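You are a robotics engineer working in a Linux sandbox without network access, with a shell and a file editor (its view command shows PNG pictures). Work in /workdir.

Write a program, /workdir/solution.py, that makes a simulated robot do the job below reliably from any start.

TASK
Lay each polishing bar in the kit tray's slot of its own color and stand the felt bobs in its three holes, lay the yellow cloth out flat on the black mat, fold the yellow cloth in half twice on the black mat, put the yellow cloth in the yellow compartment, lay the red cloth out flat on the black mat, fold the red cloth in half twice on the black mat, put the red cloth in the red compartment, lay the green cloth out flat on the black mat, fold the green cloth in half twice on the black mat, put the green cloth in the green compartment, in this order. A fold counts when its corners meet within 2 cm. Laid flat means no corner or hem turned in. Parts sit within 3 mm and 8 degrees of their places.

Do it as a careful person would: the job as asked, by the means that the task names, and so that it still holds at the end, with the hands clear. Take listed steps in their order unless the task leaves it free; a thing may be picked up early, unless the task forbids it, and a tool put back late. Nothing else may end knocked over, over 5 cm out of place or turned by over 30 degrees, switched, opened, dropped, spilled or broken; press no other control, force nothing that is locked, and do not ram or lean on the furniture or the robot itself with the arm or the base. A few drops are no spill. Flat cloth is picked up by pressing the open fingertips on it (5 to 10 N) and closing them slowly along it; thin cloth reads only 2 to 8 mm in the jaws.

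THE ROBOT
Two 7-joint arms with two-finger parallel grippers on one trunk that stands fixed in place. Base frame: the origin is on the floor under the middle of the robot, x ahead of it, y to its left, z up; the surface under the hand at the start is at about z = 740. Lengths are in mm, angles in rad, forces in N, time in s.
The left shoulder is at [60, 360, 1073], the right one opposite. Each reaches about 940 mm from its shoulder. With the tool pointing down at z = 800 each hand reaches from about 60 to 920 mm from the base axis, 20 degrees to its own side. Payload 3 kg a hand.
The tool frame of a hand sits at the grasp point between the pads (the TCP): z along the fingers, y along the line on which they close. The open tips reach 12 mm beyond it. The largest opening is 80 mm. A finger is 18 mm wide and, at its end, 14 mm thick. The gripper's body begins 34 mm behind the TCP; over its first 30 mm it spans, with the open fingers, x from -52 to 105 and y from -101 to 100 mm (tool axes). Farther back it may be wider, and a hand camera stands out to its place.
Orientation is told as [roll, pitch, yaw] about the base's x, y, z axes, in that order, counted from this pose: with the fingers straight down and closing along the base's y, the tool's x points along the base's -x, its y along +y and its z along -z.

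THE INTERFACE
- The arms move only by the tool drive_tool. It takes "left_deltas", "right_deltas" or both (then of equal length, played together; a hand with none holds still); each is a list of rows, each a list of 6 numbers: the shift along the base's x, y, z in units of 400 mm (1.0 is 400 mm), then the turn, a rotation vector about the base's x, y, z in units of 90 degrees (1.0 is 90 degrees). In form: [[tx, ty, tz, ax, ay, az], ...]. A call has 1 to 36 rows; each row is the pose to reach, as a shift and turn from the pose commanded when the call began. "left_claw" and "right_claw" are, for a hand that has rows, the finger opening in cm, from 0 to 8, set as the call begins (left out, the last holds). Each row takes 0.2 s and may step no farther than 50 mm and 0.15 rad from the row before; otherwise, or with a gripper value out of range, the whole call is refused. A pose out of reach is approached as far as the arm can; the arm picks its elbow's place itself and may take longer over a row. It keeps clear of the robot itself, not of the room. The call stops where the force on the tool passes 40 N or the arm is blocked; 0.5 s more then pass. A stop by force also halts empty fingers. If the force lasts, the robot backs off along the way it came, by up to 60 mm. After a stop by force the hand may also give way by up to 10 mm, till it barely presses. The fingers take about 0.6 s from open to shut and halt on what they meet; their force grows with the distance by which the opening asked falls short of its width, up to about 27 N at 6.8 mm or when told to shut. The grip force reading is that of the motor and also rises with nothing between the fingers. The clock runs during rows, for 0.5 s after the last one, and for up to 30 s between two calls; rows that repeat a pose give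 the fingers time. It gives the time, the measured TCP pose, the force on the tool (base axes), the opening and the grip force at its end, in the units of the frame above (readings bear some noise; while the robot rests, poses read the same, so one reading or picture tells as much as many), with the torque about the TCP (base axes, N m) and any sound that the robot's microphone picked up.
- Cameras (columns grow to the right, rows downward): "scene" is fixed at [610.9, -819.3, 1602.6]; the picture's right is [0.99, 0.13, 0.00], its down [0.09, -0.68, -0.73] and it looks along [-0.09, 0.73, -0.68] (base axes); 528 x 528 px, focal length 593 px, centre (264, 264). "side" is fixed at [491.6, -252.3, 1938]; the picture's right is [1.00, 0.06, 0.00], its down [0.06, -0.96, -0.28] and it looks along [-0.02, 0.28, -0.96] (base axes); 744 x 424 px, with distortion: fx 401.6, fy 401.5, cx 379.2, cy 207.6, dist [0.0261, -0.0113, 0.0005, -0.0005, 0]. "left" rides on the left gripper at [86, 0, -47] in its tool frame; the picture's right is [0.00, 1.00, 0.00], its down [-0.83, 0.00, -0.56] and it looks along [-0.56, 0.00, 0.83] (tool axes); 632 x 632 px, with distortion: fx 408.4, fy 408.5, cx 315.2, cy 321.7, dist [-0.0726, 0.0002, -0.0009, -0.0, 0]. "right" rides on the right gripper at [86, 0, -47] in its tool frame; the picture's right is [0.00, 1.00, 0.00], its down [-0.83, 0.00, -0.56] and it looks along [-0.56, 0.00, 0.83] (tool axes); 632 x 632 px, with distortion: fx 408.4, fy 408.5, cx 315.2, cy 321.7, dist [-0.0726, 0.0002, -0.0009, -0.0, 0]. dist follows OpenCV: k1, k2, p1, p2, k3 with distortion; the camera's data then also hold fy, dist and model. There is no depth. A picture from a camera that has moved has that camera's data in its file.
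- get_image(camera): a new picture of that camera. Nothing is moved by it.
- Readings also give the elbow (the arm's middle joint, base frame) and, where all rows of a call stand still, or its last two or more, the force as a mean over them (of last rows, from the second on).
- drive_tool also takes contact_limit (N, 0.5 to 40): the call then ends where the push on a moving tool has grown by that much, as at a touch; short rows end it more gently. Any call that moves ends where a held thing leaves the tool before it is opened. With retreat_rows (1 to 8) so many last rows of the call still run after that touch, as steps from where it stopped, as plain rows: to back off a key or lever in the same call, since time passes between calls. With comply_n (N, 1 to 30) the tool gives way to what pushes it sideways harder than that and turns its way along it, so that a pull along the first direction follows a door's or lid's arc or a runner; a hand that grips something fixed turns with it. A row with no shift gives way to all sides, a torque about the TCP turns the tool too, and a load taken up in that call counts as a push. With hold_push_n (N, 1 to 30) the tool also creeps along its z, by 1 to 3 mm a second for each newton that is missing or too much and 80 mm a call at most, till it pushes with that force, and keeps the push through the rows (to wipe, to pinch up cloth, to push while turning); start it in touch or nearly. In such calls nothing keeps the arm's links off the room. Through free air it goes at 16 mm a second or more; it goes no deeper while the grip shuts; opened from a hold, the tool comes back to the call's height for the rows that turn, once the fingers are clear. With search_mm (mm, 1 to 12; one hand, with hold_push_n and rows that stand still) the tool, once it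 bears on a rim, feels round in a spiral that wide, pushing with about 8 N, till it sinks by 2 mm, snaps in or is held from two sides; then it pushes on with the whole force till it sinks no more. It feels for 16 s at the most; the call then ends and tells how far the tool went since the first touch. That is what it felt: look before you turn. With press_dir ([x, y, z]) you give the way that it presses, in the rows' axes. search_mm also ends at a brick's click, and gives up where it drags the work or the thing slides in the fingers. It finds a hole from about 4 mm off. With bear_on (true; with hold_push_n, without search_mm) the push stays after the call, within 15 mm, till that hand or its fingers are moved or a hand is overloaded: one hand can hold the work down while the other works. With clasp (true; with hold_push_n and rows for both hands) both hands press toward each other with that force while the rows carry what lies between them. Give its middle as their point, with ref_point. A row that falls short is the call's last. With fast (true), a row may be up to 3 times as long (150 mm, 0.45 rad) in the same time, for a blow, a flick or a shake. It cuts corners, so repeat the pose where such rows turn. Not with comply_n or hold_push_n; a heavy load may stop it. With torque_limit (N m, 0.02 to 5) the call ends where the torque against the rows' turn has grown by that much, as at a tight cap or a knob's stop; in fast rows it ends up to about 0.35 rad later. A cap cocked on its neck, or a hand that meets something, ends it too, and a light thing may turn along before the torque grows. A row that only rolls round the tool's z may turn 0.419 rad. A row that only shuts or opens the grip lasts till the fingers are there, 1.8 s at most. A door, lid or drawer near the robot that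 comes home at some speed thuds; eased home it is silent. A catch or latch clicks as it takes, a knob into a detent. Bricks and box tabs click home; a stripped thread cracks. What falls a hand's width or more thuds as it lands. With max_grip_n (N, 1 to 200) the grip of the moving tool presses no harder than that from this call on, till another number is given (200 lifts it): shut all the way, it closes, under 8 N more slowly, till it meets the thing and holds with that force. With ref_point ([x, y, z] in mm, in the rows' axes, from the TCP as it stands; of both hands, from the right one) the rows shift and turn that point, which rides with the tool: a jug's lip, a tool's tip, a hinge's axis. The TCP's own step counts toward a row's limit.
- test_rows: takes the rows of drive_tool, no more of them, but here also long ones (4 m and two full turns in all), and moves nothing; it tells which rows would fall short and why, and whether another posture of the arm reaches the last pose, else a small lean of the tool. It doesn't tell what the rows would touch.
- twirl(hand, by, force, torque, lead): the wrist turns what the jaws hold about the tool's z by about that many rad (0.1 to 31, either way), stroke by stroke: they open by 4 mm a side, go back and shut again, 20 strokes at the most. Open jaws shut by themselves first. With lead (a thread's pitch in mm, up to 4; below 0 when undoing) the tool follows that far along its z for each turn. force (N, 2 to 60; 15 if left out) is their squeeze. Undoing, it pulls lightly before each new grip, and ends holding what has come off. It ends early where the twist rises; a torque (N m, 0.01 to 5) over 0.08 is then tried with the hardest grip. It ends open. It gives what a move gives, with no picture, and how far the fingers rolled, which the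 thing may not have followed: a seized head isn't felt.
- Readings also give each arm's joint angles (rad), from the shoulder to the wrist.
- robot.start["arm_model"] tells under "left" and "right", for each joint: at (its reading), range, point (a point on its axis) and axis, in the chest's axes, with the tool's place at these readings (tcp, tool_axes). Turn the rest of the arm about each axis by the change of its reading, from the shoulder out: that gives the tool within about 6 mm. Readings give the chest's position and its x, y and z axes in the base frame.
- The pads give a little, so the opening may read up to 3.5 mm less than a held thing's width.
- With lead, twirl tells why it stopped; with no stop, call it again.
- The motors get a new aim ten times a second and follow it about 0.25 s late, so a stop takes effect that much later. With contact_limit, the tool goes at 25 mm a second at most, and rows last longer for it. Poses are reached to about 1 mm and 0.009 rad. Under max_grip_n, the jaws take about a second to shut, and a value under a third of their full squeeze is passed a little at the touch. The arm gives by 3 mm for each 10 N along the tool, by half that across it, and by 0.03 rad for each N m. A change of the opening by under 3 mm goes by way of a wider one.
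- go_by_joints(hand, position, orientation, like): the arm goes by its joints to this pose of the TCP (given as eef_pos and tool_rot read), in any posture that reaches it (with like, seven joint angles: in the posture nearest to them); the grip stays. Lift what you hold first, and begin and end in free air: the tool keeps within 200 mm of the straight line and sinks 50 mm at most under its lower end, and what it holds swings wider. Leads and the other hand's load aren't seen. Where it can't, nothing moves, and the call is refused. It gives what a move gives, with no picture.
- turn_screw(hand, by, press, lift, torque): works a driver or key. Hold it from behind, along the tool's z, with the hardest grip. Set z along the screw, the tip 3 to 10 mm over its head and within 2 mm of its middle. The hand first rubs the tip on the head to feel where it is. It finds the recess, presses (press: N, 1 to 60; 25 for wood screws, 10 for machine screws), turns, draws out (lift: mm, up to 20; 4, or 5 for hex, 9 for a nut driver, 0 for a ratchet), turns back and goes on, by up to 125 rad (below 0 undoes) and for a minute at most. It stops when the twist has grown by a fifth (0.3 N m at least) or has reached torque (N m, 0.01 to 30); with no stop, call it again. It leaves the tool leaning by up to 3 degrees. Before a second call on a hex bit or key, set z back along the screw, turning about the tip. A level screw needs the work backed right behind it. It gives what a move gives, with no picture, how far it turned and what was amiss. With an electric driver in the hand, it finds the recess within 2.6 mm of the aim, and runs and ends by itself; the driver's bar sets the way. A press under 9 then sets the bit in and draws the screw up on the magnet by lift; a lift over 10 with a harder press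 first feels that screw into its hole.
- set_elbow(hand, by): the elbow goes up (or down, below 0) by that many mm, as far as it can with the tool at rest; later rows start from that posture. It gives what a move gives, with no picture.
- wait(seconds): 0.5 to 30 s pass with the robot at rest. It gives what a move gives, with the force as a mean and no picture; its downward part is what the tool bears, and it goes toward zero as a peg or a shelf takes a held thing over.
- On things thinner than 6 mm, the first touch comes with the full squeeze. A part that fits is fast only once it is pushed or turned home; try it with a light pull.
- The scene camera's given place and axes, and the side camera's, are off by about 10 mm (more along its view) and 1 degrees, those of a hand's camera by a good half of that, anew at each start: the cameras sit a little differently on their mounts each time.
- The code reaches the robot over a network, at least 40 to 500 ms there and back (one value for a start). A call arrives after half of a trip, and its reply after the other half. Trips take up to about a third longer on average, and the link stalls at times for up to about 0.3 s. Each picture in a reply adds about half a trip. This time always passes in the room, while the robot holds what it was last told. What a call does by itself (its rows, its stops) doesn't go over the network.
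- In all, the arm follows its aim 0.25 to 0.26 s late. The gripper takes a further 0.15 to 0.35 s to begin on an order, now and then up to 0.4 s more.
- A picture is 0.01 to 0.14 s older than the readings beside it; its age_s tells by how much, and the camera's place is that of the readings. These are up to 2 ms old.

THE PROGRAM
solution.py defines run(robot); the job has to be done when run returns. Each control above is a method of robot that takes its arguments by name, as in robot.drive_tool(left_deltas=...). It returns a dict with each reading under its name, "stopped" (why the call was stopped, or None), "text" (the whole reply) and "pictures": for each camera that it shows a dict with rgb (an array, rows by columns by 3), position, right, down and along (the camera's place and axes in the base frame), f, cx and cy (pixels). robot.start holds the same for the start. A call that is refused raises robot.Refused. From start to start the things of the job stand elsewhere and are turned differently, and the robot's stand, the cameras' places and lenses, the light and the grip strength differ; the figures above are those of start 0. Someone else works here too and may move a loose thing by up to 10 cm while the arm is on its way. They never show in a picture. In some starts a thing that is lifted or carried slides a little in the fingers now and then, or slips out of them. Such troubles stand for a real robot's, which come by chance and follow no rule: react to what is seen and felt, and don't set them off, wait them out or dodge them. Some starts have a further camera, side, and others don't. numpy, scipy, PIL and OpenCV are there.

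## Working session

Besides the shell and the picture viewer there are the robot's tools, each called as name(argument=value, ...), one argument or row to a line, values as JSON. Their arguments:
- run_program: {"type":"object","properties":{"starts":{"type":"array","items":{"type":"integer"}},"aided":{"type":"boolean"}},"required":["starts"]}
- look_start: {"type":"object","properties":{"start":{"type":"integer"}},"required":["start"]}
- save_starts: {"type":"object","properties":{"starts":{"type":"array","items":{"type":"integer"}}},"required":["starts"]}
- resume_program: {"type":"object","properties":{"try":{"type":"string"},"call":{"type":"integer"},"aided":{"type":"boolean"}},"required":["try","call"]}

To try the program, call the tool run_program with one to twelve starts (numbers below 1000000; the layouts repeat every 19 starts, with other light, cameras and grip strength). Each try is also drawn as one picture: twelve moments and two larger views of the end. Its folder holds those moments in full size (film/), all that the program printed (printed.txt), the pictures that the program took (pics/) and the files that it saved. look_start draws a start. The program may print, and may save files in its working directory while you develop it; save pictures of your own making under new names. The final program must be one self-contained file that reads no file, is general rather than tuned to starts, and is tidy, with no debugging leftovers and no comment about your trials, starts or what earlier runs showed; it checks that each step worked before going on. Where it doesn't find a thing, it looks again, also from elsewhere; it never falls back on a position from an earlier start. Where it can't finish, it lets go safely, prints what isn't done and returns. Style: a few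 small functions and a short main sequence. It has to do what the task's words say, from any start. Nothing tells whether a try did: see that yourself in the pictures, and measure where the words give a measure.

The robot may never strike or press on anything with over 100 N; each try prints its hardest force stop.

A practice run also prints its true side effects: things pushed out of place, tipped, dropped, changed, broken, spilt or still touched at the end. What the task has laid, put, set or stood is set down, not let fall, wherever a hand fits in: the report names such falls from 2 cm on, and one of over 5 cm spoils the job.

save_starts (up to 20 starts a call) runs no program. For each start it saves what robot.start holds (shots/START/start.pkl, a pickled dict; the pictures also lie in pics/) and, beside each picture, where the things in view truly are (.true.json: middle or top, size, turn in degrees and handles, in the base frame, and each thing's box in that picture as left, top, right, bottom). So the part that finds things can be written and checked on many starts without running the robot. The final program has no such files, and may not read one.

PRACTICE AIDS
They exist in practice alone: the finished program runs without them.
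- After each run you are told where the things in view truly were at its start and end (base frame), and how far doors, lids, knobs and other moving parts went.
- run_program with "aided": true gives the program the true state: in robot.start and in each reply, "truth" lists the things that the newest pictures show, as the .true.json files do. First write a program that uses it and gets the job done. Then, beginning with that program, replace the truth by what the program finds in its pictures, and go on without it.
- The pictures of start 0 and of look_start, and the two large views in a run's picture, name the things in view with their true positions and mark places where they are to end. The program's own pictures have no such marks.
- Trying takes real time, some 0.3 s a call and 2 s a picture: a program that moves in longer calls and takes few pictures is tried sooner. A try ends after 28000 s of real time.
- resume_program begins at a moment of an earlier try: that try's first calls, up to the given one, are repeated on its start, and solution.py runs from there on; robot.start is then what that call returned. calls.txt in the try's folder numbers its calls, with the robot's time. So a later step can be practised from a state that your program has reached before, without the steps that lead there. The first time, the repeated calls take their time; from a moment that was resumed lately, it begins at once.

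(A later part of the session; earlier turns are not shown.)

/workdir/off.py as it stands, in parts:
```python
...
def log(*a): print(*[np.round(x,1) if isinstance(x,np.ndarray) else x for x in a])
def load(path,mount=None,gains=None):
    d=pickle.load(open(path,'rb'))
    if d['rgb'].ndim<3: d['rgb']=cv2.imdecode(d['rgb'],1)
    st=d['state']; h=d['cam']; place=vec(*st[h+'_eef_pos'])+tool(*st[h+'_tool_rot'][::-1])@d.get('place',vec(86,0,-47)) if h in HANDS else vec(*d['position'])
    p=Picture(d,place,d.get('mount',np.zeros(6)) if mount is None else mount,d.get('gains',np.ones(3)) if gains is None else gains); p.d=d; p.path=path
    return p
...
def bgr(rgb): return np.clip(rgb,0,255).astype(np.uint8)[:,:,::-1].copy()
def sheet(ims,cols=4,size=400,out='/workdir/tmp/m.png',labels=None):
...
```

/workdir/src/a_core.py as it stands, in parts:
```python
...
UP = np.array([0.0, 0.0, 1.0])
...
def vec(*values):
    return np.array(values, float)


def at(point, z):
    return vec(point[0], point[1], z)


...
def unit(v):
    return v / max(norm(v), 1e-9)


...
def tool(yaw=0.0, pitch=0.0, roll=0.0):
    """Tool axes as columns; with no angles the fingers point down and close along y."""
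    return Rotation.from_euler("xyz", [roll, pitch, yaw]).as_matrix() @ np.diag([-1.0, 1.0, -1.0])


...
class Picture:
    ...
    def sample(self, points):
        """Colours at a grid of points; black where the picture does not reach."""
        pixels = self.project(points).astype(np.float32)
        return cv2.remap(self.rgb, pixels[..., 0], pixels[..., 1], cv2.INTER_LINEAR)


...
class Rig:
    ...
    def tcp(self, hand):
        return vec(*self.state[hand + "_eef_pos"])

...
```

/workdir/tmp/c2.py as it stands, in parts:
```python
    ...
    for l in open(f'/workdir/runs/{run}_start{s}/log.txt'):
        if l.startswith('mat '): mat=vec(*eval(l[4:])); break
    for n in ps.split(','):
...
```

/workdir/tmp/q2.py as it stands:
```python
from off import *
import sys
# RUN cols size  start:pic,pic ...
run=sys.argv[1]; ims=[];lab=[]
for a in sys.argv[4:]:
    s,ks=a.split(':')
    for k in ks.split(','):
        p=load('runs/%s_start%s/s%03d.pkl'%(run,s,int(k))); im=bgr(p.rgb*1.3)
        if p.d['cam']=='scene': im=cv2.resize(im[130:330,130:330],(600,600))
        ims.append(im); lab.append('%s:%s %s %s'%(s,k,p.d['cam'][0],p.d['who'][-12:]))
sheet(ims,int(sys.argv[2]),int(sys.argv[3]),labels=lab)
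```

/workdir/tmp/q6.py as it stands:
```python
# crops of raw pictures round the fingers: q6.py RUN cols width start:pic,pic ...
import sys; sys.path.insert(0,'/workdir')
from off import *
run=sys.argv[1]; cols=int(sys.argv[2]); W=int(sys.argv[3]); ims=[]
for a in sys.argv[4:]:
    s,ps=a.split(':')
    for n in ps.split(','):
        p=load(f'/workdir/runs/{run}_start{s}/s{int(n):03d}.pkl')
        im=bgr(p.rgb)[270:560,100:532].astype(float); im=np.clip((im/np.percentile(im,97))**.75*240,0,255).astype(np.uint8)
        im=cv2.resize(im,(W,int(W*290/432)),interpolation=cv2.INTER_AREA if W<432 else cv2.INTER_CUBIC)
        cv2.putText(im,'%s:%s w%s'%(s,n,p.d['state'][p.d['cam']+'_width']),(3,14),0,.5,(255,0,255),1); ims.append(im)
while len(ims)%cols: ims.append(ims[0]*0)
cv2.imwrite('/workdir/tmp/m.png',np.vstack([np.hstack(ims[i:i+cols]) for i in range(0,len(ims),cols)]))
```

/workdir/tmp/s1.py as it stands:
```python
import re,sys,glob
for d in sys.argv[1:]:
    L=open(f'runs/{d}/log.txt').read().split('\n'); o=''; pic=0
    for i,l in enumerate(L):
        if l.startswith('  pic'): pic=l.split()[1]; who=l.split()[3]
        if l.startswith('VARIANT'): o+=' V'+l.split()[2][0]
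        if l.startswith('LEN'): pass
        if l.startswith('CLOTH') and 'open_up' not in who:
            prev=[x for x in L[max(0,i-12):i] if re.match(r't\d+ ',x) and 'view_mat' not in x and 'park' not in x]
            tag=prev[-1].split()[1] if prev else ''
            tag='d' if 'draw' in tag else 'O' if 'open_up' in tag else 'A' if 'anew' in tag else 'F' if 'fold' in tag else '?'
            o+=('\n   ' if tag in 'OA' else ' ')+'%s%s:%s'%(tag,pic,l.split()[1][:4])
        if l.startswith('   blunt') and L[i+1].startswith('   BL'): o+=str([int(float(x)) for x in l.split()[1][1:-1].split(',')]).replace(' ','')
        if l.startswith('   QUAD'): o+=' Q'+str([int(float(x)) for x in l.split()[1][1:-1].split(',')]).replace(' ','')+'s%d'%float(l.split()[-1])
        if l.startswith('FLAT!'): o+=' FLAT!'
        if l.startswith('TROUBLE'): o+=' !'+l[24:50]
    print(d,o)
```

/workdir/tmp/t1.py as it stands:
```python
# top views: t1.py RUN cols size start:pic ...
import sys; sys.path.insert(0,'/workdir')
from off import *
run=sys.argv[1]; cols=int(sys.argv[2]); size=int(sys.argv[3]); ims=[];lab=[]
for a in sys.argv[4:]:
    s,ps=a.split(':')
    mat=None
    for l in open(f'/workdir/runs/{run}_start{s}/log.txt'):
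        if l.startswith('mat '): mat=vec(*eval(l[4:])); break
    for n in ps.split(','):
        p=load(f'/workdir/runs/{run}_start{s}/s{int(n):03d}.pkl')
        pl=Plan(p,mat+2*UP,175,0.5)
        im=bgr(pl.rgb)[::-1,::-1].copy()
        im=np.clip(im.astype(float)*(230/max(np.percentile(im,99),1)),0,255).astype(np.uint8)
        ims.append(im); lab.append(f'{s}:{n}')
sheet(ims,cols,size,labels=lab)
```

View /workdir/tmp/m.png

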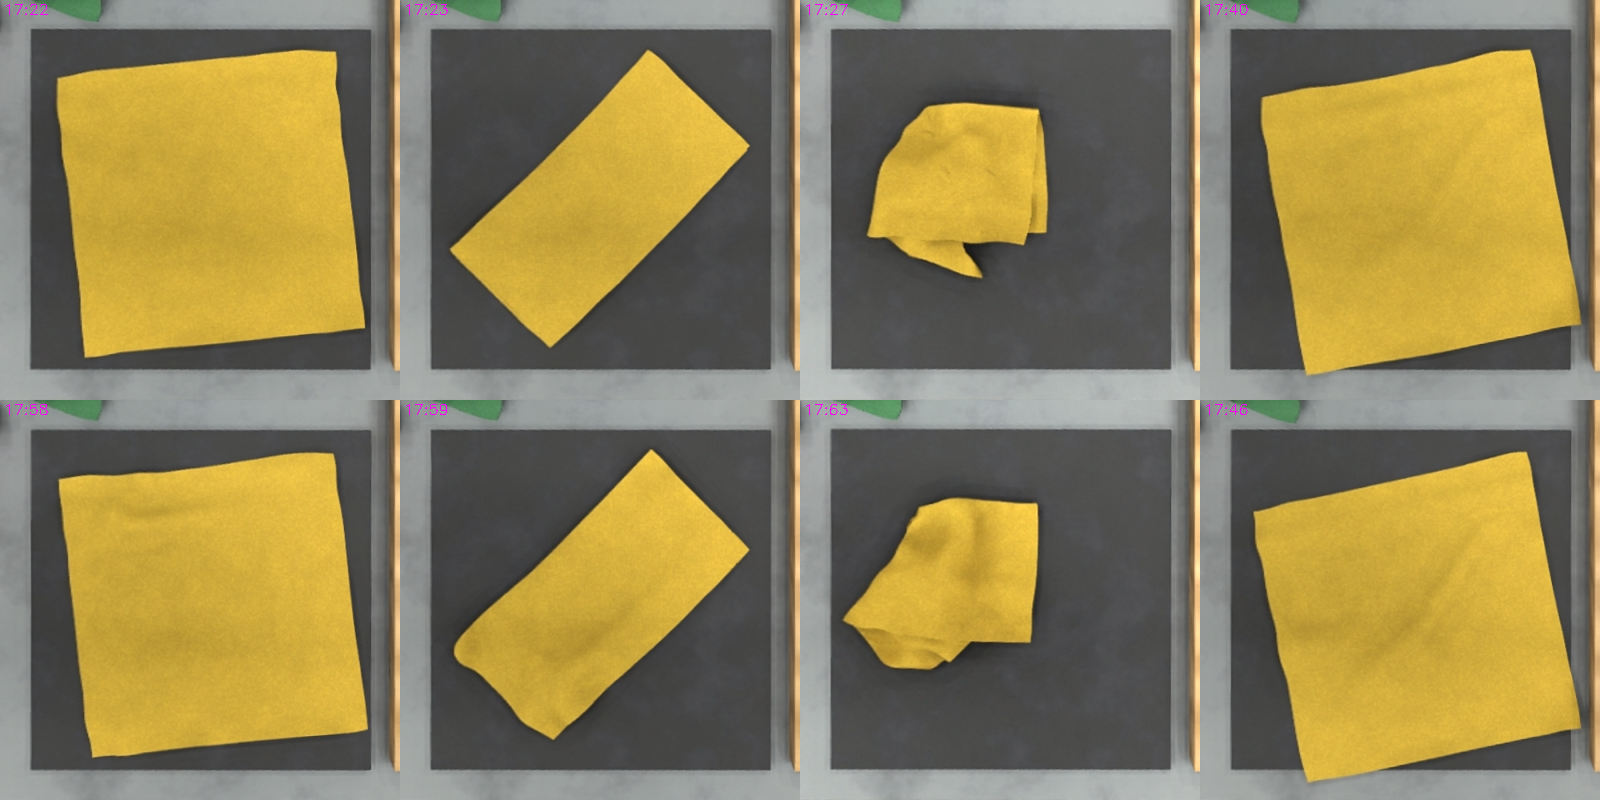

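```bash
cd /workdir && sed -i 's/vec(\*eval(l\[4:\]))/vec(*eval(l.split()[1]))/' tmp/t1.py && ./py tmp/t1.py 019 6 260 2:22,28 3:22,28 4:40,46 5:25,31 6:30,36 8:22,28 && cp tmp/m.png tmp/m1.png && ./py tmp/q2.py 022 4 400 17:24,25,26,28,60,61,62,64
```

```text
(no output)
```

View /workdir/tmp/m1.png

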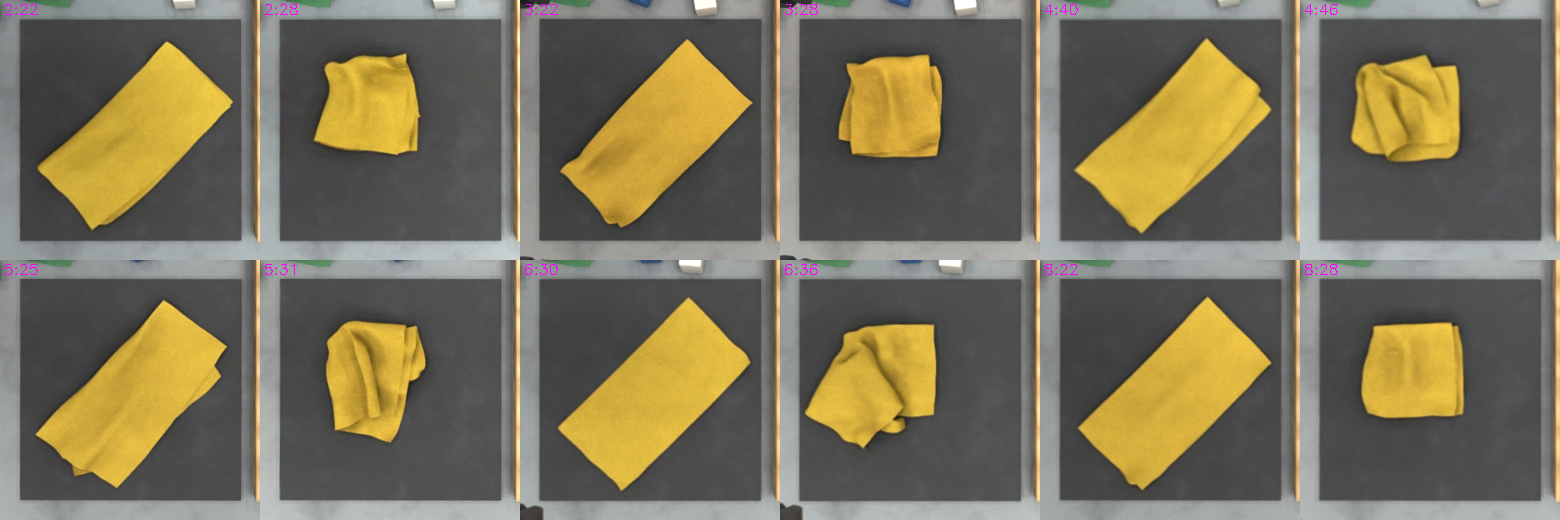

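View /workdir/tmp/m.png

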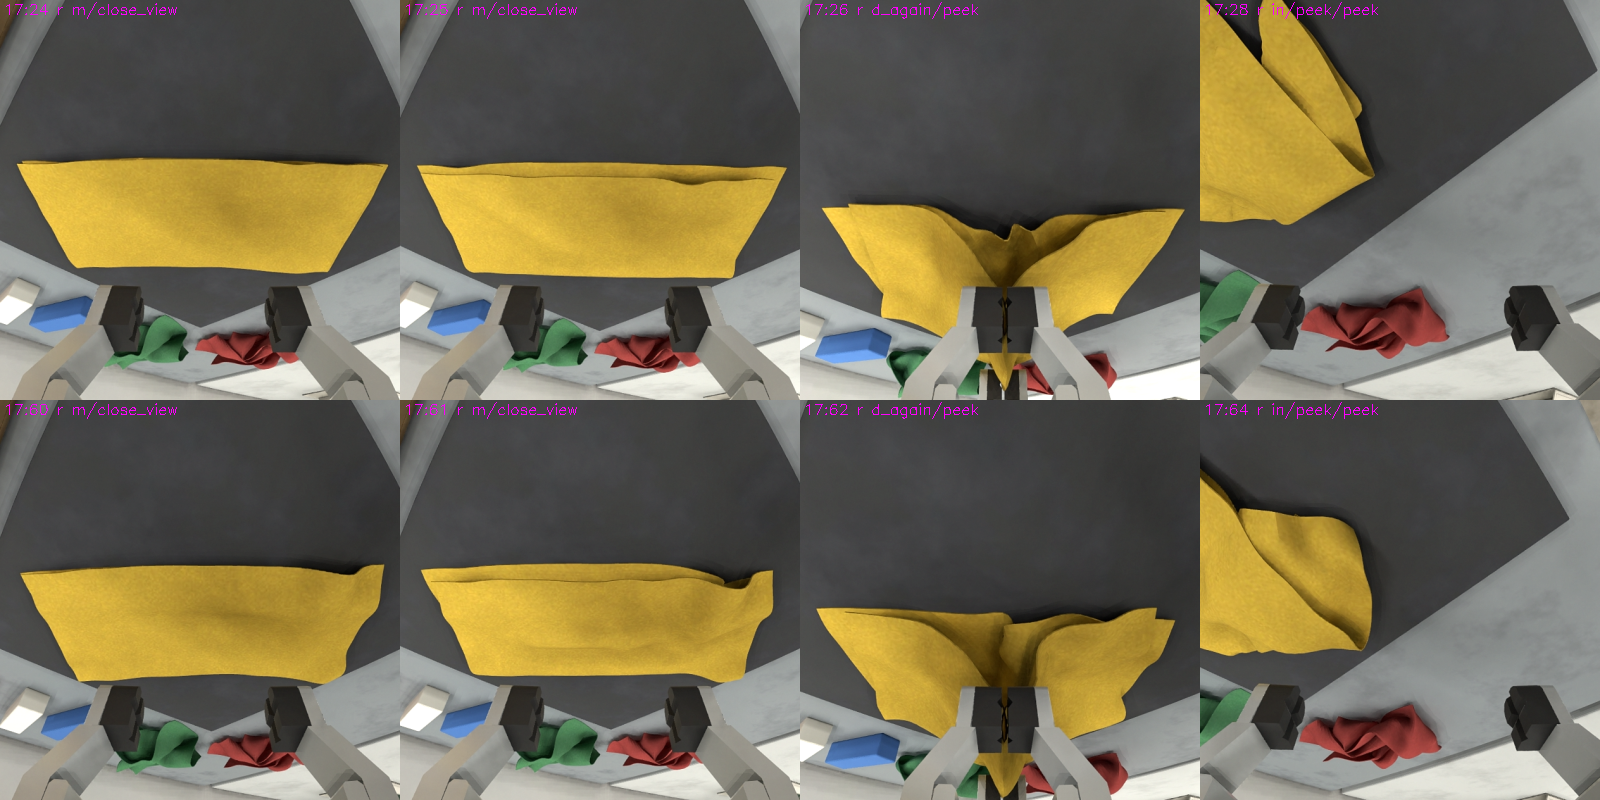

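```bash
cd /workdir && ./py tmp/q6.py 019 6 300 2:24,25,26 3:24,25,26 4:42,43,44 5:27,28,29 6:32,33,34 8:24,25,26; cp tmp/m.png tmp/m1.png; ./py tmp/q2.py 019 6 300 2:24,26 3:24,26 4:42,44 5:27,29 6:32,34 8:24,26; ls runs | sed 's/_start.*//' | sort | uniq -c | tr '\n' ' '; ls exp
```

```text
      1 002       1 003       1 004       4 005       9 006       6 007       1 008      12 009      12 010      12 011       4 012      12 013      12 014       2 015      12 016      12 017      12 018      12 019      12 020       8 021      12 022 e1.py
e10.py
e11.py
e12.py
e2.py
e3.py
e4.py
e5.py
e6.py
e7.py
e8.py
e9.py
```

View /workdir/tmp/m.png

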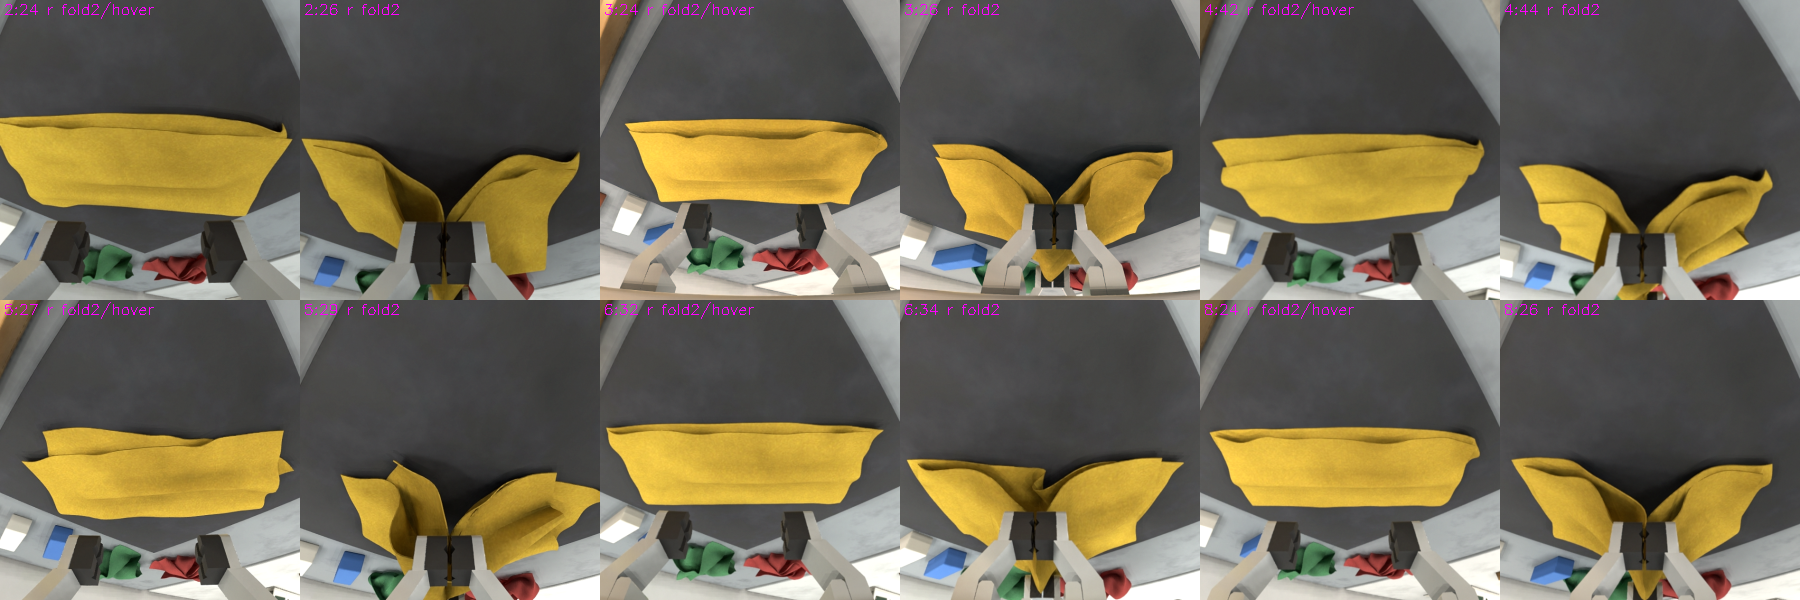

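```bash
cd /workdir && cat off.py && cat > tmp/b1.py <<'E'
import sys,re; sys.path.insert(0,'/workdir')
from off import *
ims=[];lab=[]
for run,s,k in (('019',2,24),('019',3,24),('019',4,42),('019',5,27),('019',8,24),('019',6,32),('022',17,25),('022',17,61),('021',43,67)):
    d=f'/workdir/runs/{run}_start{s}'; L=open(d+'/log.txt').read().split('\n')
    i=[j for j,l in enumerate(L) if l.startswith('  pic %d '%k)][0]
    l=[l for l in L[i:] if 'press' in l and ' r[' in l][0]; tcp=vec(*eval(re.search(r' r(\[[^\]]*\])',l).group(1)))
    p=load(d+'/s%03d.pkl'%k); st=p.d['state']; ax=tool(*st['right_tool_rot'][::-1]); out=unit(at(ax[:,0],0)); al=np.cross(UP,out)
    a,b=np.meshgrid(np.arange(30,-50,-.2),np.arange(-50,50,.2),indexing='ij')
    im=bgr(p.sample(at(tcp,745)+a[...,None]*out+b[...,None]*al)).astype(float); im=np.clip(im*235/np.percentile(im,99),0,255).astype(np.uint8).copy()
    for sg in(1,-1):
        cv2.rectangle(im,(int((50+sg*24)*5),int((30-7.2)*5)),(int((50+sg*38)*5),int((30+10.8)*5)),(255,0,255),1)
    ims.append(cv2.copyMakeBorder(im,0,100,0,0,0)); lab.append(f'{run} {s}:{k} z{tcp[2]}')
sheet(ims,5,330,labels=lab)
E
./py tmp/b1.py; cp tmp/m.png tmp/m1.png; ./py tmp/q2.py 019 5 330 2:29,33,34,35,37 3:29,33,34,35,37 4:47,51,52,53,55 8:29,33,34,35,37
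```

```text
"""offline helpers"""
import glob, pickle, os
exec(''.join(open(f).read() for f in sorted(glob.glob('/workdir/src/[a-y]_*.py'))),globals())
def log(*a): print(*[np.round(x,1) if isinstance(x,np.ndarray) else x for x in a])
def load(path,mount=None,gains=None):
    d=pickle.load(open(path,'rb'))
    if d['rgb'].ndim<3: d['rgb']=cv2.imdecode(d['rgb'],1)
    st=d['state']; h=d['cam']; place=vec(*st[h+'_eef_pos'])+tool(*st[h+'_tool_rot'][::-1])@d.get('place',vec(86,0,-47)) if h in HANDS else vec(*d['position'])
    p=Picture(d,place,d.get('mount',np.zeros(6)) if mount is None else mount,d.get('gains',np.ones(3)) if gains is None else gains); p.d=d; p.path=path
    return p
def pics(run,who=None):
    out=[]
    for f in sorted(glob.glob(f'/workdir/runs/{run}/s[0-9]*.pkl')):
        d=pickle.load(open(f,'rb'))
        if who is None or who in d.get('who',''): out.append(load(f))
    return out
def bgr(rgb): return np.clip(rgb,0,255).astype(np.uint8)[:,:,::-1].copy()
def sheet(ims,cols=4,size=400,out='/workdir/tmp/m.png',labels=None):
    o=[]
    for i,im in enumerate(ims):
        h,w=im.shape[:2]; s=size/max(h,w); im=cv2.resize(im,(int(w*s),int(h*s)),interpolation=cv2.INTER_AREA if s<1 else cv2.INTER_CUBIC)
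        c=np.zeros((size,size,3),np.uint8); c[:im.shape[0],:im.shape[1]]=im
        if labels: cv2.putText(c,str(labels[i]),(3,14),0,.5,(255,0,255),1)
        o.append(c)
    while len(o)%cols: o.append(o[0]*0)
    cv2.imwrite(out,np.vstack([np.hstack(o[i:i+cols]) for i in range(0,len(o),cols)]))

def hsv(rgb):
    hue, saturation, value = cv2.split(cv2.cvtColor(cv2.GaussianBlur(rgb, (0, 0), 0.8), cv2.COLOR_RGB2HSV))
    return np.where(hue > 240, hue - 360, hue), saturation, value
```

View /workdir/tmp/m1.png

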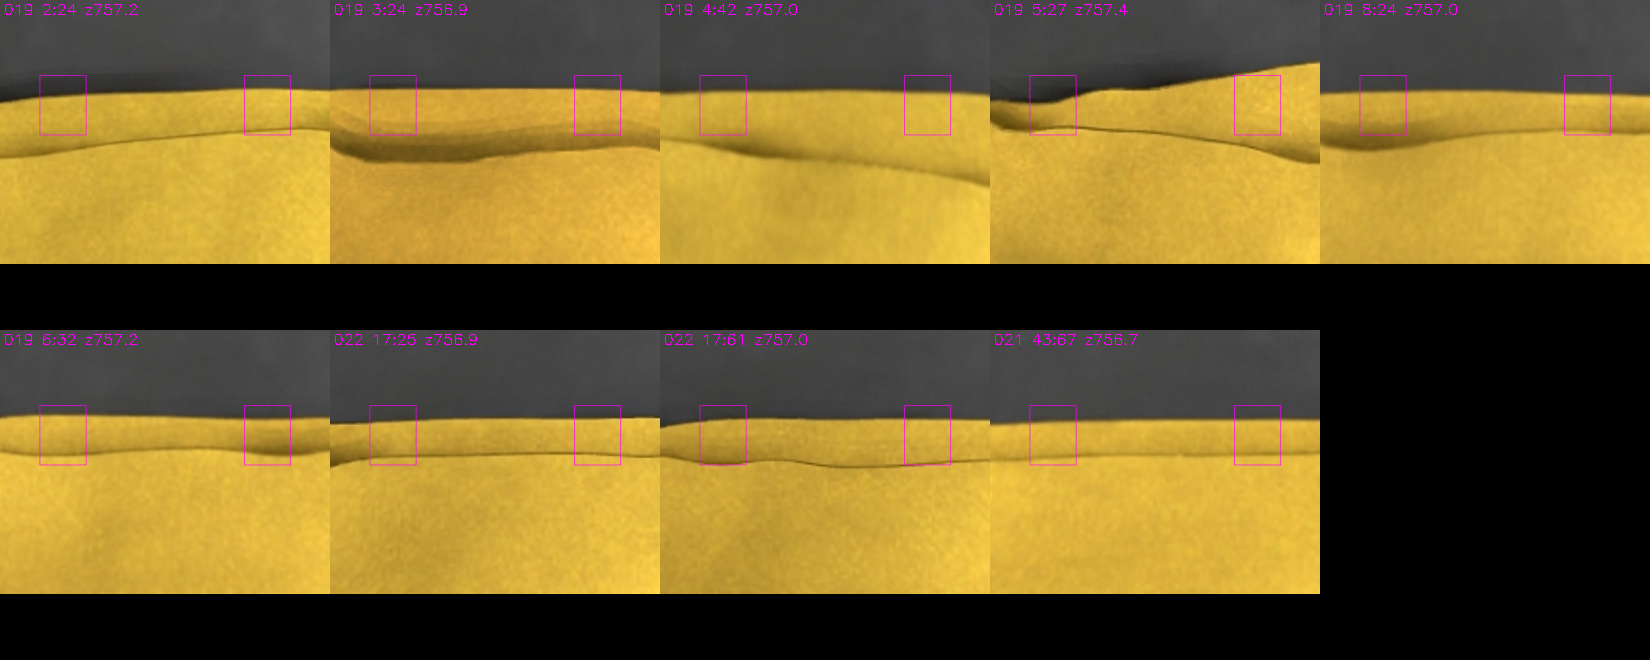

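View /workdir/tmp/m.png

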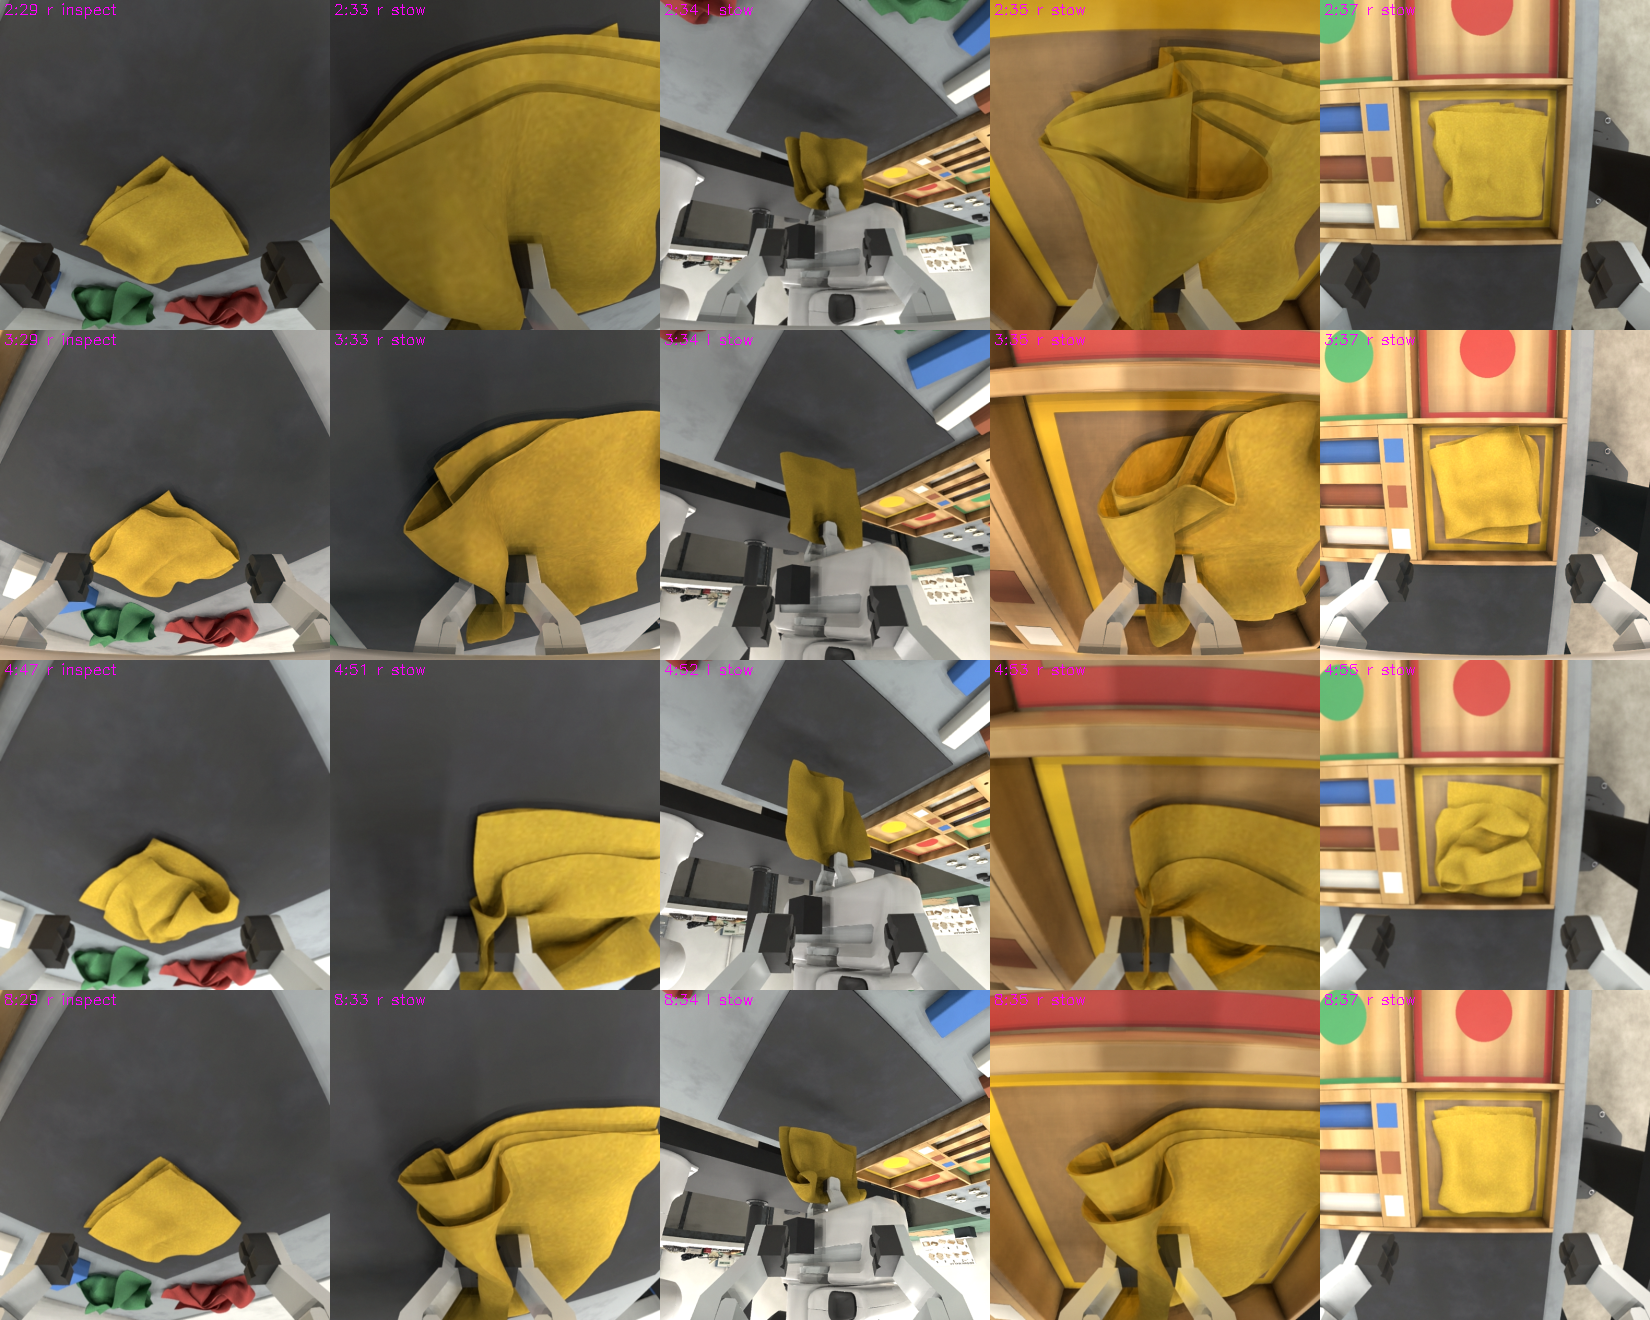

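```bash
cd /workdir && sed -n 265,312p runs/022_start17/log.txt | cut -c1-230 | grep -v -E "view_mat|travel"; echo; for s in 022_start1 022_start3 022_start5 022_start7 022_start10 021_start39 021_start41 021_start43; do grep -E "draw/slide " runs/$s/log.txt | awk '{st=($0~/stopped/)?"S":"-"; printf "%s%s%s ", $4, st, ($0~/right hand/)?"R":""}' | sed 's/,7[0-9][0-9]\.[0-9]\]/]/g; s/\.[0-9]//g' | cut -c1-700; echo; done
```

```text
   QUAD [193.3,236.6,199.9,238.1] diag 307.63 308.73 stray 7.13
t434 lay_anew/pinch/touch n3 l[596.0,291.4,766.4] F[0,-1,0] w48.3 g0 r[618.0,82.2,768.3] F[1,-1,0] w47.9 g0 
t435 lay_anew/pinch/touch n3 l[598.6,295.0,761.4] F[0,0,0] w48.3 g0 r[619.5,85.1,760.6] F[1,0,0] w47.9 g0 
t436 lay_anew/pinch/touch n4 l[598.2,295.7,757.2] F[0,1,1] w48.3 g1 r[617.6,87.2,758.2] F[0,-1,0] w47.9 g0 
t438 lay_anew/pinch/touch/press n3 l[598.4,295.7,757.0] F[-2,1,8] w48.3 g0 T[-1,-3] r[618.0,87.0,757.1] F[-2,0,7] w48.0 g0 T[-22,-4] 
t443 lay_anew/pinch n1 l[598.2,295.5,757.0] F[-1,-1,7] w3.5 g2 T[5,-9] r[619.1,87.1,756.9] F[0,0,9] w3.3 g3 T[-6,-8] 
t445 lay_anew/pinch/lift n1 l[597.3,295.2,764.0] F[1,0,0] w2.0 g21 r[618.6,86.6,762.2] F[0,-1,-1] w2.3 g21 
PINCH 48.00 [('l', 3.5, 2.0), ('r', 3.3, 2.3)]
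t449 lay_anew/lay/hang n17 l[415.5,267.9,1004.2] F[-1,0,0] w2.0 g21 r[435.6,60.8,1005.8] F[0,0,-1] w2.3 g21 
t451 lay_anew/lay/pull_taut n13 l[414.2,278.5,1004.4] F[-1,-2,1] w2.0 g21 stopped in row 9 (left hand): the force on the tool changed by as much as was asked; the commanded p
TAUT 208.07 216.89 True
t457 lay_anew/lay n23 l[664.0,294.9,761.8] F[0,0,1] w2.0 g21 r[686.9,81.6,761.3] F[0,1,0] w2.3 g21 
t458 lay_anew/let_go n1 l[664.1,294.8,761.6] F[-2,0,0] w40.2 g0 r[687.0,81.4,761.2] F[0,0,0] w39.7 g0 
t460 lay_anew/let_go n6 l[694.3,300.7,852.7] F[0,0,0] w40.2 g0 r[713.2,82.9,850.0] F[0,0,1] w39.7 g0 
CLOTH 0.899 [588.6,181.4,745.6] 246.12 227.95 -1.47
t470 draw/touch n3 l[487.7,279.0,767.0] F[0,1,0] w4.3 g0 r[509.3,66.6,765.9] F[0,0,0] w4.3 g0 
t472 draw/touch n3 l[488.7,276.7,760.1] F[0,0,0] w4.3 g0 r[507.4,70.0,759.2] F[0,1,0] w4.3 g0 
t473 draw/touch n3 l[488.7,278.3,757.3] F[-1,0,0] w4.3 g0 r[506.7,67.6,757.4] F[1,0,0] w4.3 g0 
t474 draw/touch/press n3 l[488.7,278.2,757.1] F[-1,0,3] w4.3 g0 T[-3,2] r[506.9,67.7,757.0] F[-1,0,5] w4.2 g0 T[-6,-6] 
t481 draw/slide n28 l[354.2,263.8,755.3] F[0,-1,2] w4.2 g0 T[-6,-4] r[375.8,51.1,756.8] F[0,0,8] w3.8 g0 T[5,-7] 
t482 draw/lift n2 l[352.6,263.4,795.4] F[0,1,0] w4.2 g0 r[375.0,49.5,794.8] F[0,0,0] w3.8 g0 
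CLOTH 1.000 [476.9,164.2,745.6] 247.79 246.36 -1.52
   blunt [13.3,10.6,9.4,13.5]
   BL 13.50
t493 draw/touch n3 l[575.9,273.5,765.8] F[0,0,0] w4.2 g0 r[586.9,64.8,765.7] F[0,0,0] w3.0 g0 
t494 draw/touch n3 l[572.4,275.1,761.1] F[1,0,-1] w4.2 g0 r[582.8,66.4,759.2] F[0,1,0] w3.0 g0 
t496 draw/touch n4 l[573.6,273.8,757.3] F[0,-1,1] w4.2 g0 r[582.7,66.3,757.3] F[0,0,0] w3.0 g0 
t497 draw/touch/press n3 l[573.8,273.7,757.0] F[-2,0,6] w3.9 g0 T[1,-4] r[583.4,66.2,756.9] F[-2,0,5] w3.0 g0 T[-1,-5] 
t500 draw/slide n13 l[624.8,289.2,756.9] F[-4,0,6] w5.1 g2 T[12,-5] r[645.4,80.7,757.0] F[-3,-2,6] w2.5 g0 T[-4,-3] 
t501 draw/lift n2 l[625.6,288.5,793.8] F[0,1,0] w4.1 g0 r[647.5,79.9,796.0] F[1,1,1] w3.4 g0 
CLOTH 1.010 [520.1,163.0,745.6] 249.28 244.63 0.18
   blunt [13.6,12.2,10.8,12.2]
   BL 13.60

l[304,213]- l[535,234]S l[574,240]- l[304,215]- l[532,230]S l[539,232]S l[575,239]- l[304,215]- l[531,239]S l[537,239]S l[574,243]S l[574,243]- l[303,212]- l[574,238]- l[440,228]S l[303,214]- l[534,232]S l[575,239]- l[304,215]- l[534,231]S l[576,237]- l[304,217]- l[574,241]- l[304,216]- l[575,241]- l[303,216]- l[535,228]S l[553,234]S l[575,239]- 

l[304,214]- l[531,235]S l[544,235]S l[575,238]- l[304,216]- l[542,237]S l[555,238]S l[575,240]- l[303,215]- l[547,234]S l[575,239]- l[303,213]- l[557,233]S l[575,237]- l[438,223]S l[305,213]- l[536,234]S l[575,242]- l[438,225]S l[304,215]- l[575,240]- 

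l[303,216]- l[574,242]- l[304,216]- l[554,233]S l[575,241]- l[303,216]- l[574,240]- l[303,212]- l[555,234]S l[574,241]- l[304,214]- l[538,238]S l[575,238]- l[303,216]- l[540,236]S l[547,236]S l[575,237]- l[441,211]S l[303,214]- l[528,238]S l[532,239]S l[575,240]- l[435,231]S l[304,215]- l[532,237]S l[538,237]S l[575,240]- l[304,215]- l[575,238]- 

l[304,212]- l[544,235]S l[575,239]- l[304,214]- l[537,237]S l[574,241]- l[303,214]- l[575,244]- l[303,215]- l[555,234]S l[575,240]- l[303,216]- l[540,235]S l[574,241]- l[303,216]- l[556,232]S l[574,239]- l[304,213]- l[556,235]S l[575,240]- l[304,215]- l[537,232]S l[576,238]- l[303,215]- l[529,233]S l[575,236]- 

l[303,213]- l[537,234]S l[574,239]S l[575,238]- l[303,215]- l[575,237]- l[304,215]- l[532,234]S l[537,234]S l[575,238]- l[303,215]- l[574,240]- l[303,215]- l[539,233]S l[575,240]- l[303,215]- l[536,242]S l[553,241]S l[574,240]- l[303,214]- l[528,231]S l[539,233]S l[575,239]- l[303,215]- l[534,236]S l[545,236]S l[575,237]- l[304,214]- l[575,238]- 

l[383,272]S l[387,271]S l[387,271]S l[389,270]S l[391,269]S l[467,215]S l[514,219]S l[517,219]S l[519,220]S l[525,221]S l[462,229]S l[464,228]S l[473,228]S l[531,228]S l[566,228]S l[461,228]S l[468,228]S l[472,228]S l[477,228]S l[483,229]S 

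l[304,216]- l[536,232]S l[576,238]- l[304,215]- l[554,231]S l[575,237]- l[304,216]- l[522,231]S l[533,231]S l[546,234]S l[576,237]- l[305,211]- l[553,237]S l[575,240]- l[304,215]- l[540,233]S l[575,237]- l[304,216]- l[574,238]- l[304,211]- l[531,239]S l[541,240]S l[575,240]- l[304,213]- l[528,239]S l[539,239]S l[575,240]- l[303,214]- l[575,240]- 

l[438,220]S l[304,214]- l[575,240]- l[303,214]- l[538,239]S l[574,241]- l[303,215]- l[574,242]- l[304,214]- l[575,241]- l[303,216]- l[535,232]S l[575,241]- l[303,215]- l[541,232]S l[574,239]- l[304,212]- l[532,239]S l[574,241]- l[304,213]- l[532,240]S l[534,239]S l[540,239]S l[575,241]S l[575,241]- l[305,214]- l[539,236]S l[574,241]- 
```

```bash
cd /workdir && python3 tmp/s1.py 022_start1 022_start3 022_start5 022_start7 022_start10 021_start39 021_start41 021_start43 | sed 's/ Q\[[^]]*\]s[0-9]*//g' | cut -c1-110
```

```text
022_start1  VF
   O22:0.77
   A23:0.87 d24:0.98[12,11,10,10] d25:0.98[11,11,9,11]
   A26:0.89 d27:1.00[13,9,9,15] d28:1.00[12,11,10,15]
   A29:0.90 d30:1.01[12,10,10,11] d31:1.00[16,11,8,10] !w the cloth does not lie f
   O40:0.79
   A41:0.86 d42:0.99[14,11,10,15] d43:1.00[14,11,8,12]
   A44:0.90 d45:1.00[14,11,10,13] d46:1.01[15,11,10,12]
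   A47:0.90 d48:1.00[13,9,10,21] d49:1.01[13,12,9,12] !w the cloth does not lie f
   O58:0.80
   A59:0.87 d60:0.99[12,12,10,10] d61:0.99[10,12,10,11]
   A62:0.90 d63:1.01[12,12,10,12] d64:0.99[10,12,10,12]
   A65:0.90 d66:1.00[12,12,8,12] d67:0.98[12,12,9,12] !w the cloth does not lie f
022_start3  VF
   O19:0.81
   A20:0.84 d21:0.99[21,11,12,12] d22:1.00[29,12,12,11]
   A23:0.88 d24:1.00[22,11,12,13] d25:1.00[31,12,11,13]
   A26:0.87 d27:1.01[22,12,12,11] d28:1.01[28,12,12,12] !w the cloth does not lie f
   O37:0.51 !w the cloth does not lie f
   O46:0.71
   A47:0.85 d48:0.95[14,19,9,10] d49:0.99[14,16,9,9]
   A50:0.89 d51:0.99[14,19,10,10] d52:1.01[12,20,8,10]
   A53:0.90 d54:1.00[13,19,10,11] d55:1.01[14,19,9,10] !w the cloth does not lie f
022_start5  VF
   O19:0.74
   A20:0.89 d21:1.00[12,12,9,12] d22:1.00[11,12,9,12]
   A23:0.89 d24:1.01[15,10,12,10] d25:1.01[25,11,10,11]
   A26:0.86 d27:1.00[22,12,10,10] d28:1.01[10,11,11,10] !w the cloth does not lie f
   O37:0.78
   A38:0.88 d39:0.98[14,9,10,10] d40:1.00[15,10,10,10]
   A41:0.89 d42:1.00[15,9,11,14] d43:1.00[13,11,10,15]
   A44:0.88 d45:0.99[12,11,9,16] d46:1.01[12,11,9,15] !w the cloth does not lie f
   O55:0.85
   A56:0.84 d57:0.99[15,13,9,12] d58:0.99[10,14,9,12]
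   A59:0.90 d60:1.01[13,10,10,12] d61:0.99[13,11,9,13]
   A62:0.90 d63:1.00[13,12,10,12] d64:0.99[13,12,10,14] !w the cloth does not lie f
022_start7  VF
   O19:0.78
   A20:0.87 d21:0.98[10,9,10,14] d22:0.98[11,9,9,12]
   A23:0.89 d24:1.00[12,9,9,12] d25:1.00[12,9,9,13]
   A26:0.90 d27:0.95[12,9,10,10] d28:0.93[16,9,9,12] !w the cloth does not lie f
   O37:0.80
   A38:0.88 d39:0.99[12,9,9,13] d40:1.00[11,9,8,12]
   A41:0.89 d42:1.00[12,10,9,12] d43:0.99[12,10,9,12]
   A44:0.90 d45:0.99[13,9,9,13] d46:0.98[12,10,8,12] !w the cloth does not lie f
   O58:0.80
   A59:0.84 d60:0.99[10,13,10,10] d61:0.98[10,15,13,10]
   A62:0.83 d63:0.99[12,14,11,12] d64:0.99[13,14,13,13]
   A65:0.88 d66:0.99[14,15,9,12] d67:0.98[20,14,12,11] !w the cloth does not lie f
022_start10  VF
   O25:0.82
   A26:0.88 d27:0.99[10,10,11,12] d28:0.96[19,9,11,12]
   A29:0.89 d30:0.99[12,11,10,12] d31:0.97[16,10,10,13]
   A32:0.88 d33:0.99[12,10,9,13] d34:0.97[17,10,10,14] !w the cloth does not lie f
   O43:0.81
   A44:0.89 d45:0.98[12,11,10,11] d46:1.00[10,11,9,11]
   A47:0.90 d48:0.99[10,12,10,12] d49:1.01[11,10,13,11]
   A50:0.90 d51:1.00[12,11,9,14] d52:1.01[10,9,9,11] !w the cloth does not lie f
   O61:0.81
   A62:0.88 d63:0.99[12,10,9,13] d64:0.97[12,10,8,13]
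   A65:0.89 d66:0.99[11,9,10,12] d67:1.00[10,10,9,13]
   A68:0.89 d69:0.99[12,10,9,13] d70:0.97[10,11,9,13] !w the cloth does not lie f
021_start39  VT
   O19:0.72 d20:0.72[10,10,8,9]
   A21:0.74 d22:0.88[10,13,10,9]
   A23:0.75 d24:0.93[10,10,11,12]
   A25:0.78 d26:0.82[12,11,9,10] !w the cloth does not lie f
   O35:0.39 !w the cloth does not lie f !w the fingers missed the h
021_start41  VF
   O19:0.80
   A20:0.89 d21:1.00[19,10,10,12] d22:1.00[12,11,12,12]
   A23:0.90 d24:0.99[20,12,12,12] d25:0.99[26,10,12,12]
   A26:0.90 d27:0.97[30,11,11,13] d28:0.98[29,8,11,13] !w the cloth does not lie f
   O37:0.81
   A38:0.88 d39:0.99[10,10,10,12] d40:1.00[11,12,9,10]
   A41:0.90 d42:1.00[12,9,9,15] d43:1.01[12,11,9,14]
   A44:0.90 d45:1.00[14,10,9,16] d46:1.01[12,10,10,15] !w the cloth does not lie f
   O55:0.87
   A56:0.88 d57:0.99[11,13,11,13] d58:0.99[9,12,9,13]
   A59:0.89 d60:0.99[13,11,10,11] d61:0.99[13,12,9,10]
   A62:0.90 d63:1.00[12,12,10,12] d64:0.97[12,11,9,13] !w the cloth does not lie f
021_start43  VF
   O19:0.79
   A20:0.89 d21:0.99[15,12,11,11] d22:0.99[16,11,9,13]
   A23:0.90 d24:1.01[12,9,12,14] d25:1.00[12,11,10,13]
   A26:0.90 d27:1.01[14,10,10,13] d28:1.00[14,10,10,12] !w the cloth does not lie f
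   O37:0.82
   A38:0.90 d39:1.00[14,13,9,12] d40:1.01[14,13,11,12]
   A41:0.91 d42:1.00[13,14,10,14] d43:1.01[12,11,13,13]
   A44:0.90 d45:1.01[15,14,10,22] d46:1.02[14,13,9,14] !w the cloth does not lie f
   O55:0.84
   A56:0.92 d57:0.98[12,12,11,12] d58:0.98[11,16,10,11]
   A59:0.90 d60:0.99[16,14,10,14] d61:0.98[12,13,11,13]
   A62:0.90 d63:1.00[19,12,11,12] d64:0.99[12,13,11,12] FLAT! F65:0.52 F69:0.25 !w the second fold is not n
```

```bash
cd /workdir && cat tmp/c2.py; sed -i 's/vec(\*eval(l\[4:\]))/vec(*eval(l.split()[1]))/' tmp/c2.py; ./py tmp/c2.py 022 8 200 3:0:19,20,21,22,24,25,27,28 3:1:46,47,48,49,51,54 1:3:27,48 5:0:21,24,25,27,28,39,42,57 1:0:24,30,42 7:0:21,24 10:0:28,31,34; cp tmp/m.png tmp/m1.png; ./py tmp/t1.py 022 6 270 1:24,42,60 3:21,48 5:21,39,57 7:21,27,39,60 10:27,45,63 17:21,39,57
```

```text
# corner crops: c2.py RUN cols size start:corner:pic,pic...   corner: 0 far-left 1 near-left 2 near-right 3 far-right
import sys; sys.path.insert(0,'/workdir')
from off import *
run=sys.argv[1]; cols=int(sys.argv[2]); size=int(sys.argv[3]); ims=[];lab=[]
for a in sys.argv[4:]:
    s,c,ps=a.split(':'); c=int(c)
    for l in open(f'/workdir/runs/{run}_start{s}/log.txt'):
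        if l.startswith('mat '): mat=vec(*eval(l[4:])); break
    for n in ps.split(','):
        p=load(f'/workdir/runs/{run}_start{s}/s{int(n):03d}.pkl')
        cl=None
        for col in ('yellow','red','green'):
            k=see_cloth(p,col,mat+2*UP)
            if k and (cl is None or norm(k.middle-mat)<norm(cl.middle-mat)): cl=k
        out=heading(cl.yaw(0)+PI/4+c*PI/2); q=cl.edge[np.argmax(cl.edge@out)]-10*out
        pl=Plan(p,q,35,0.25)
        im=bgr(pl.rgb)[::-1,::-1].astype(float); m=np.percentile(im,95)
        im=np.clip((im/m)**1.6*235,0,255).astype(np.uint8)
        ims.append(im); lab.append(f'{s}:{n}')
sheet(ims,cols,size,labels=lab)
```

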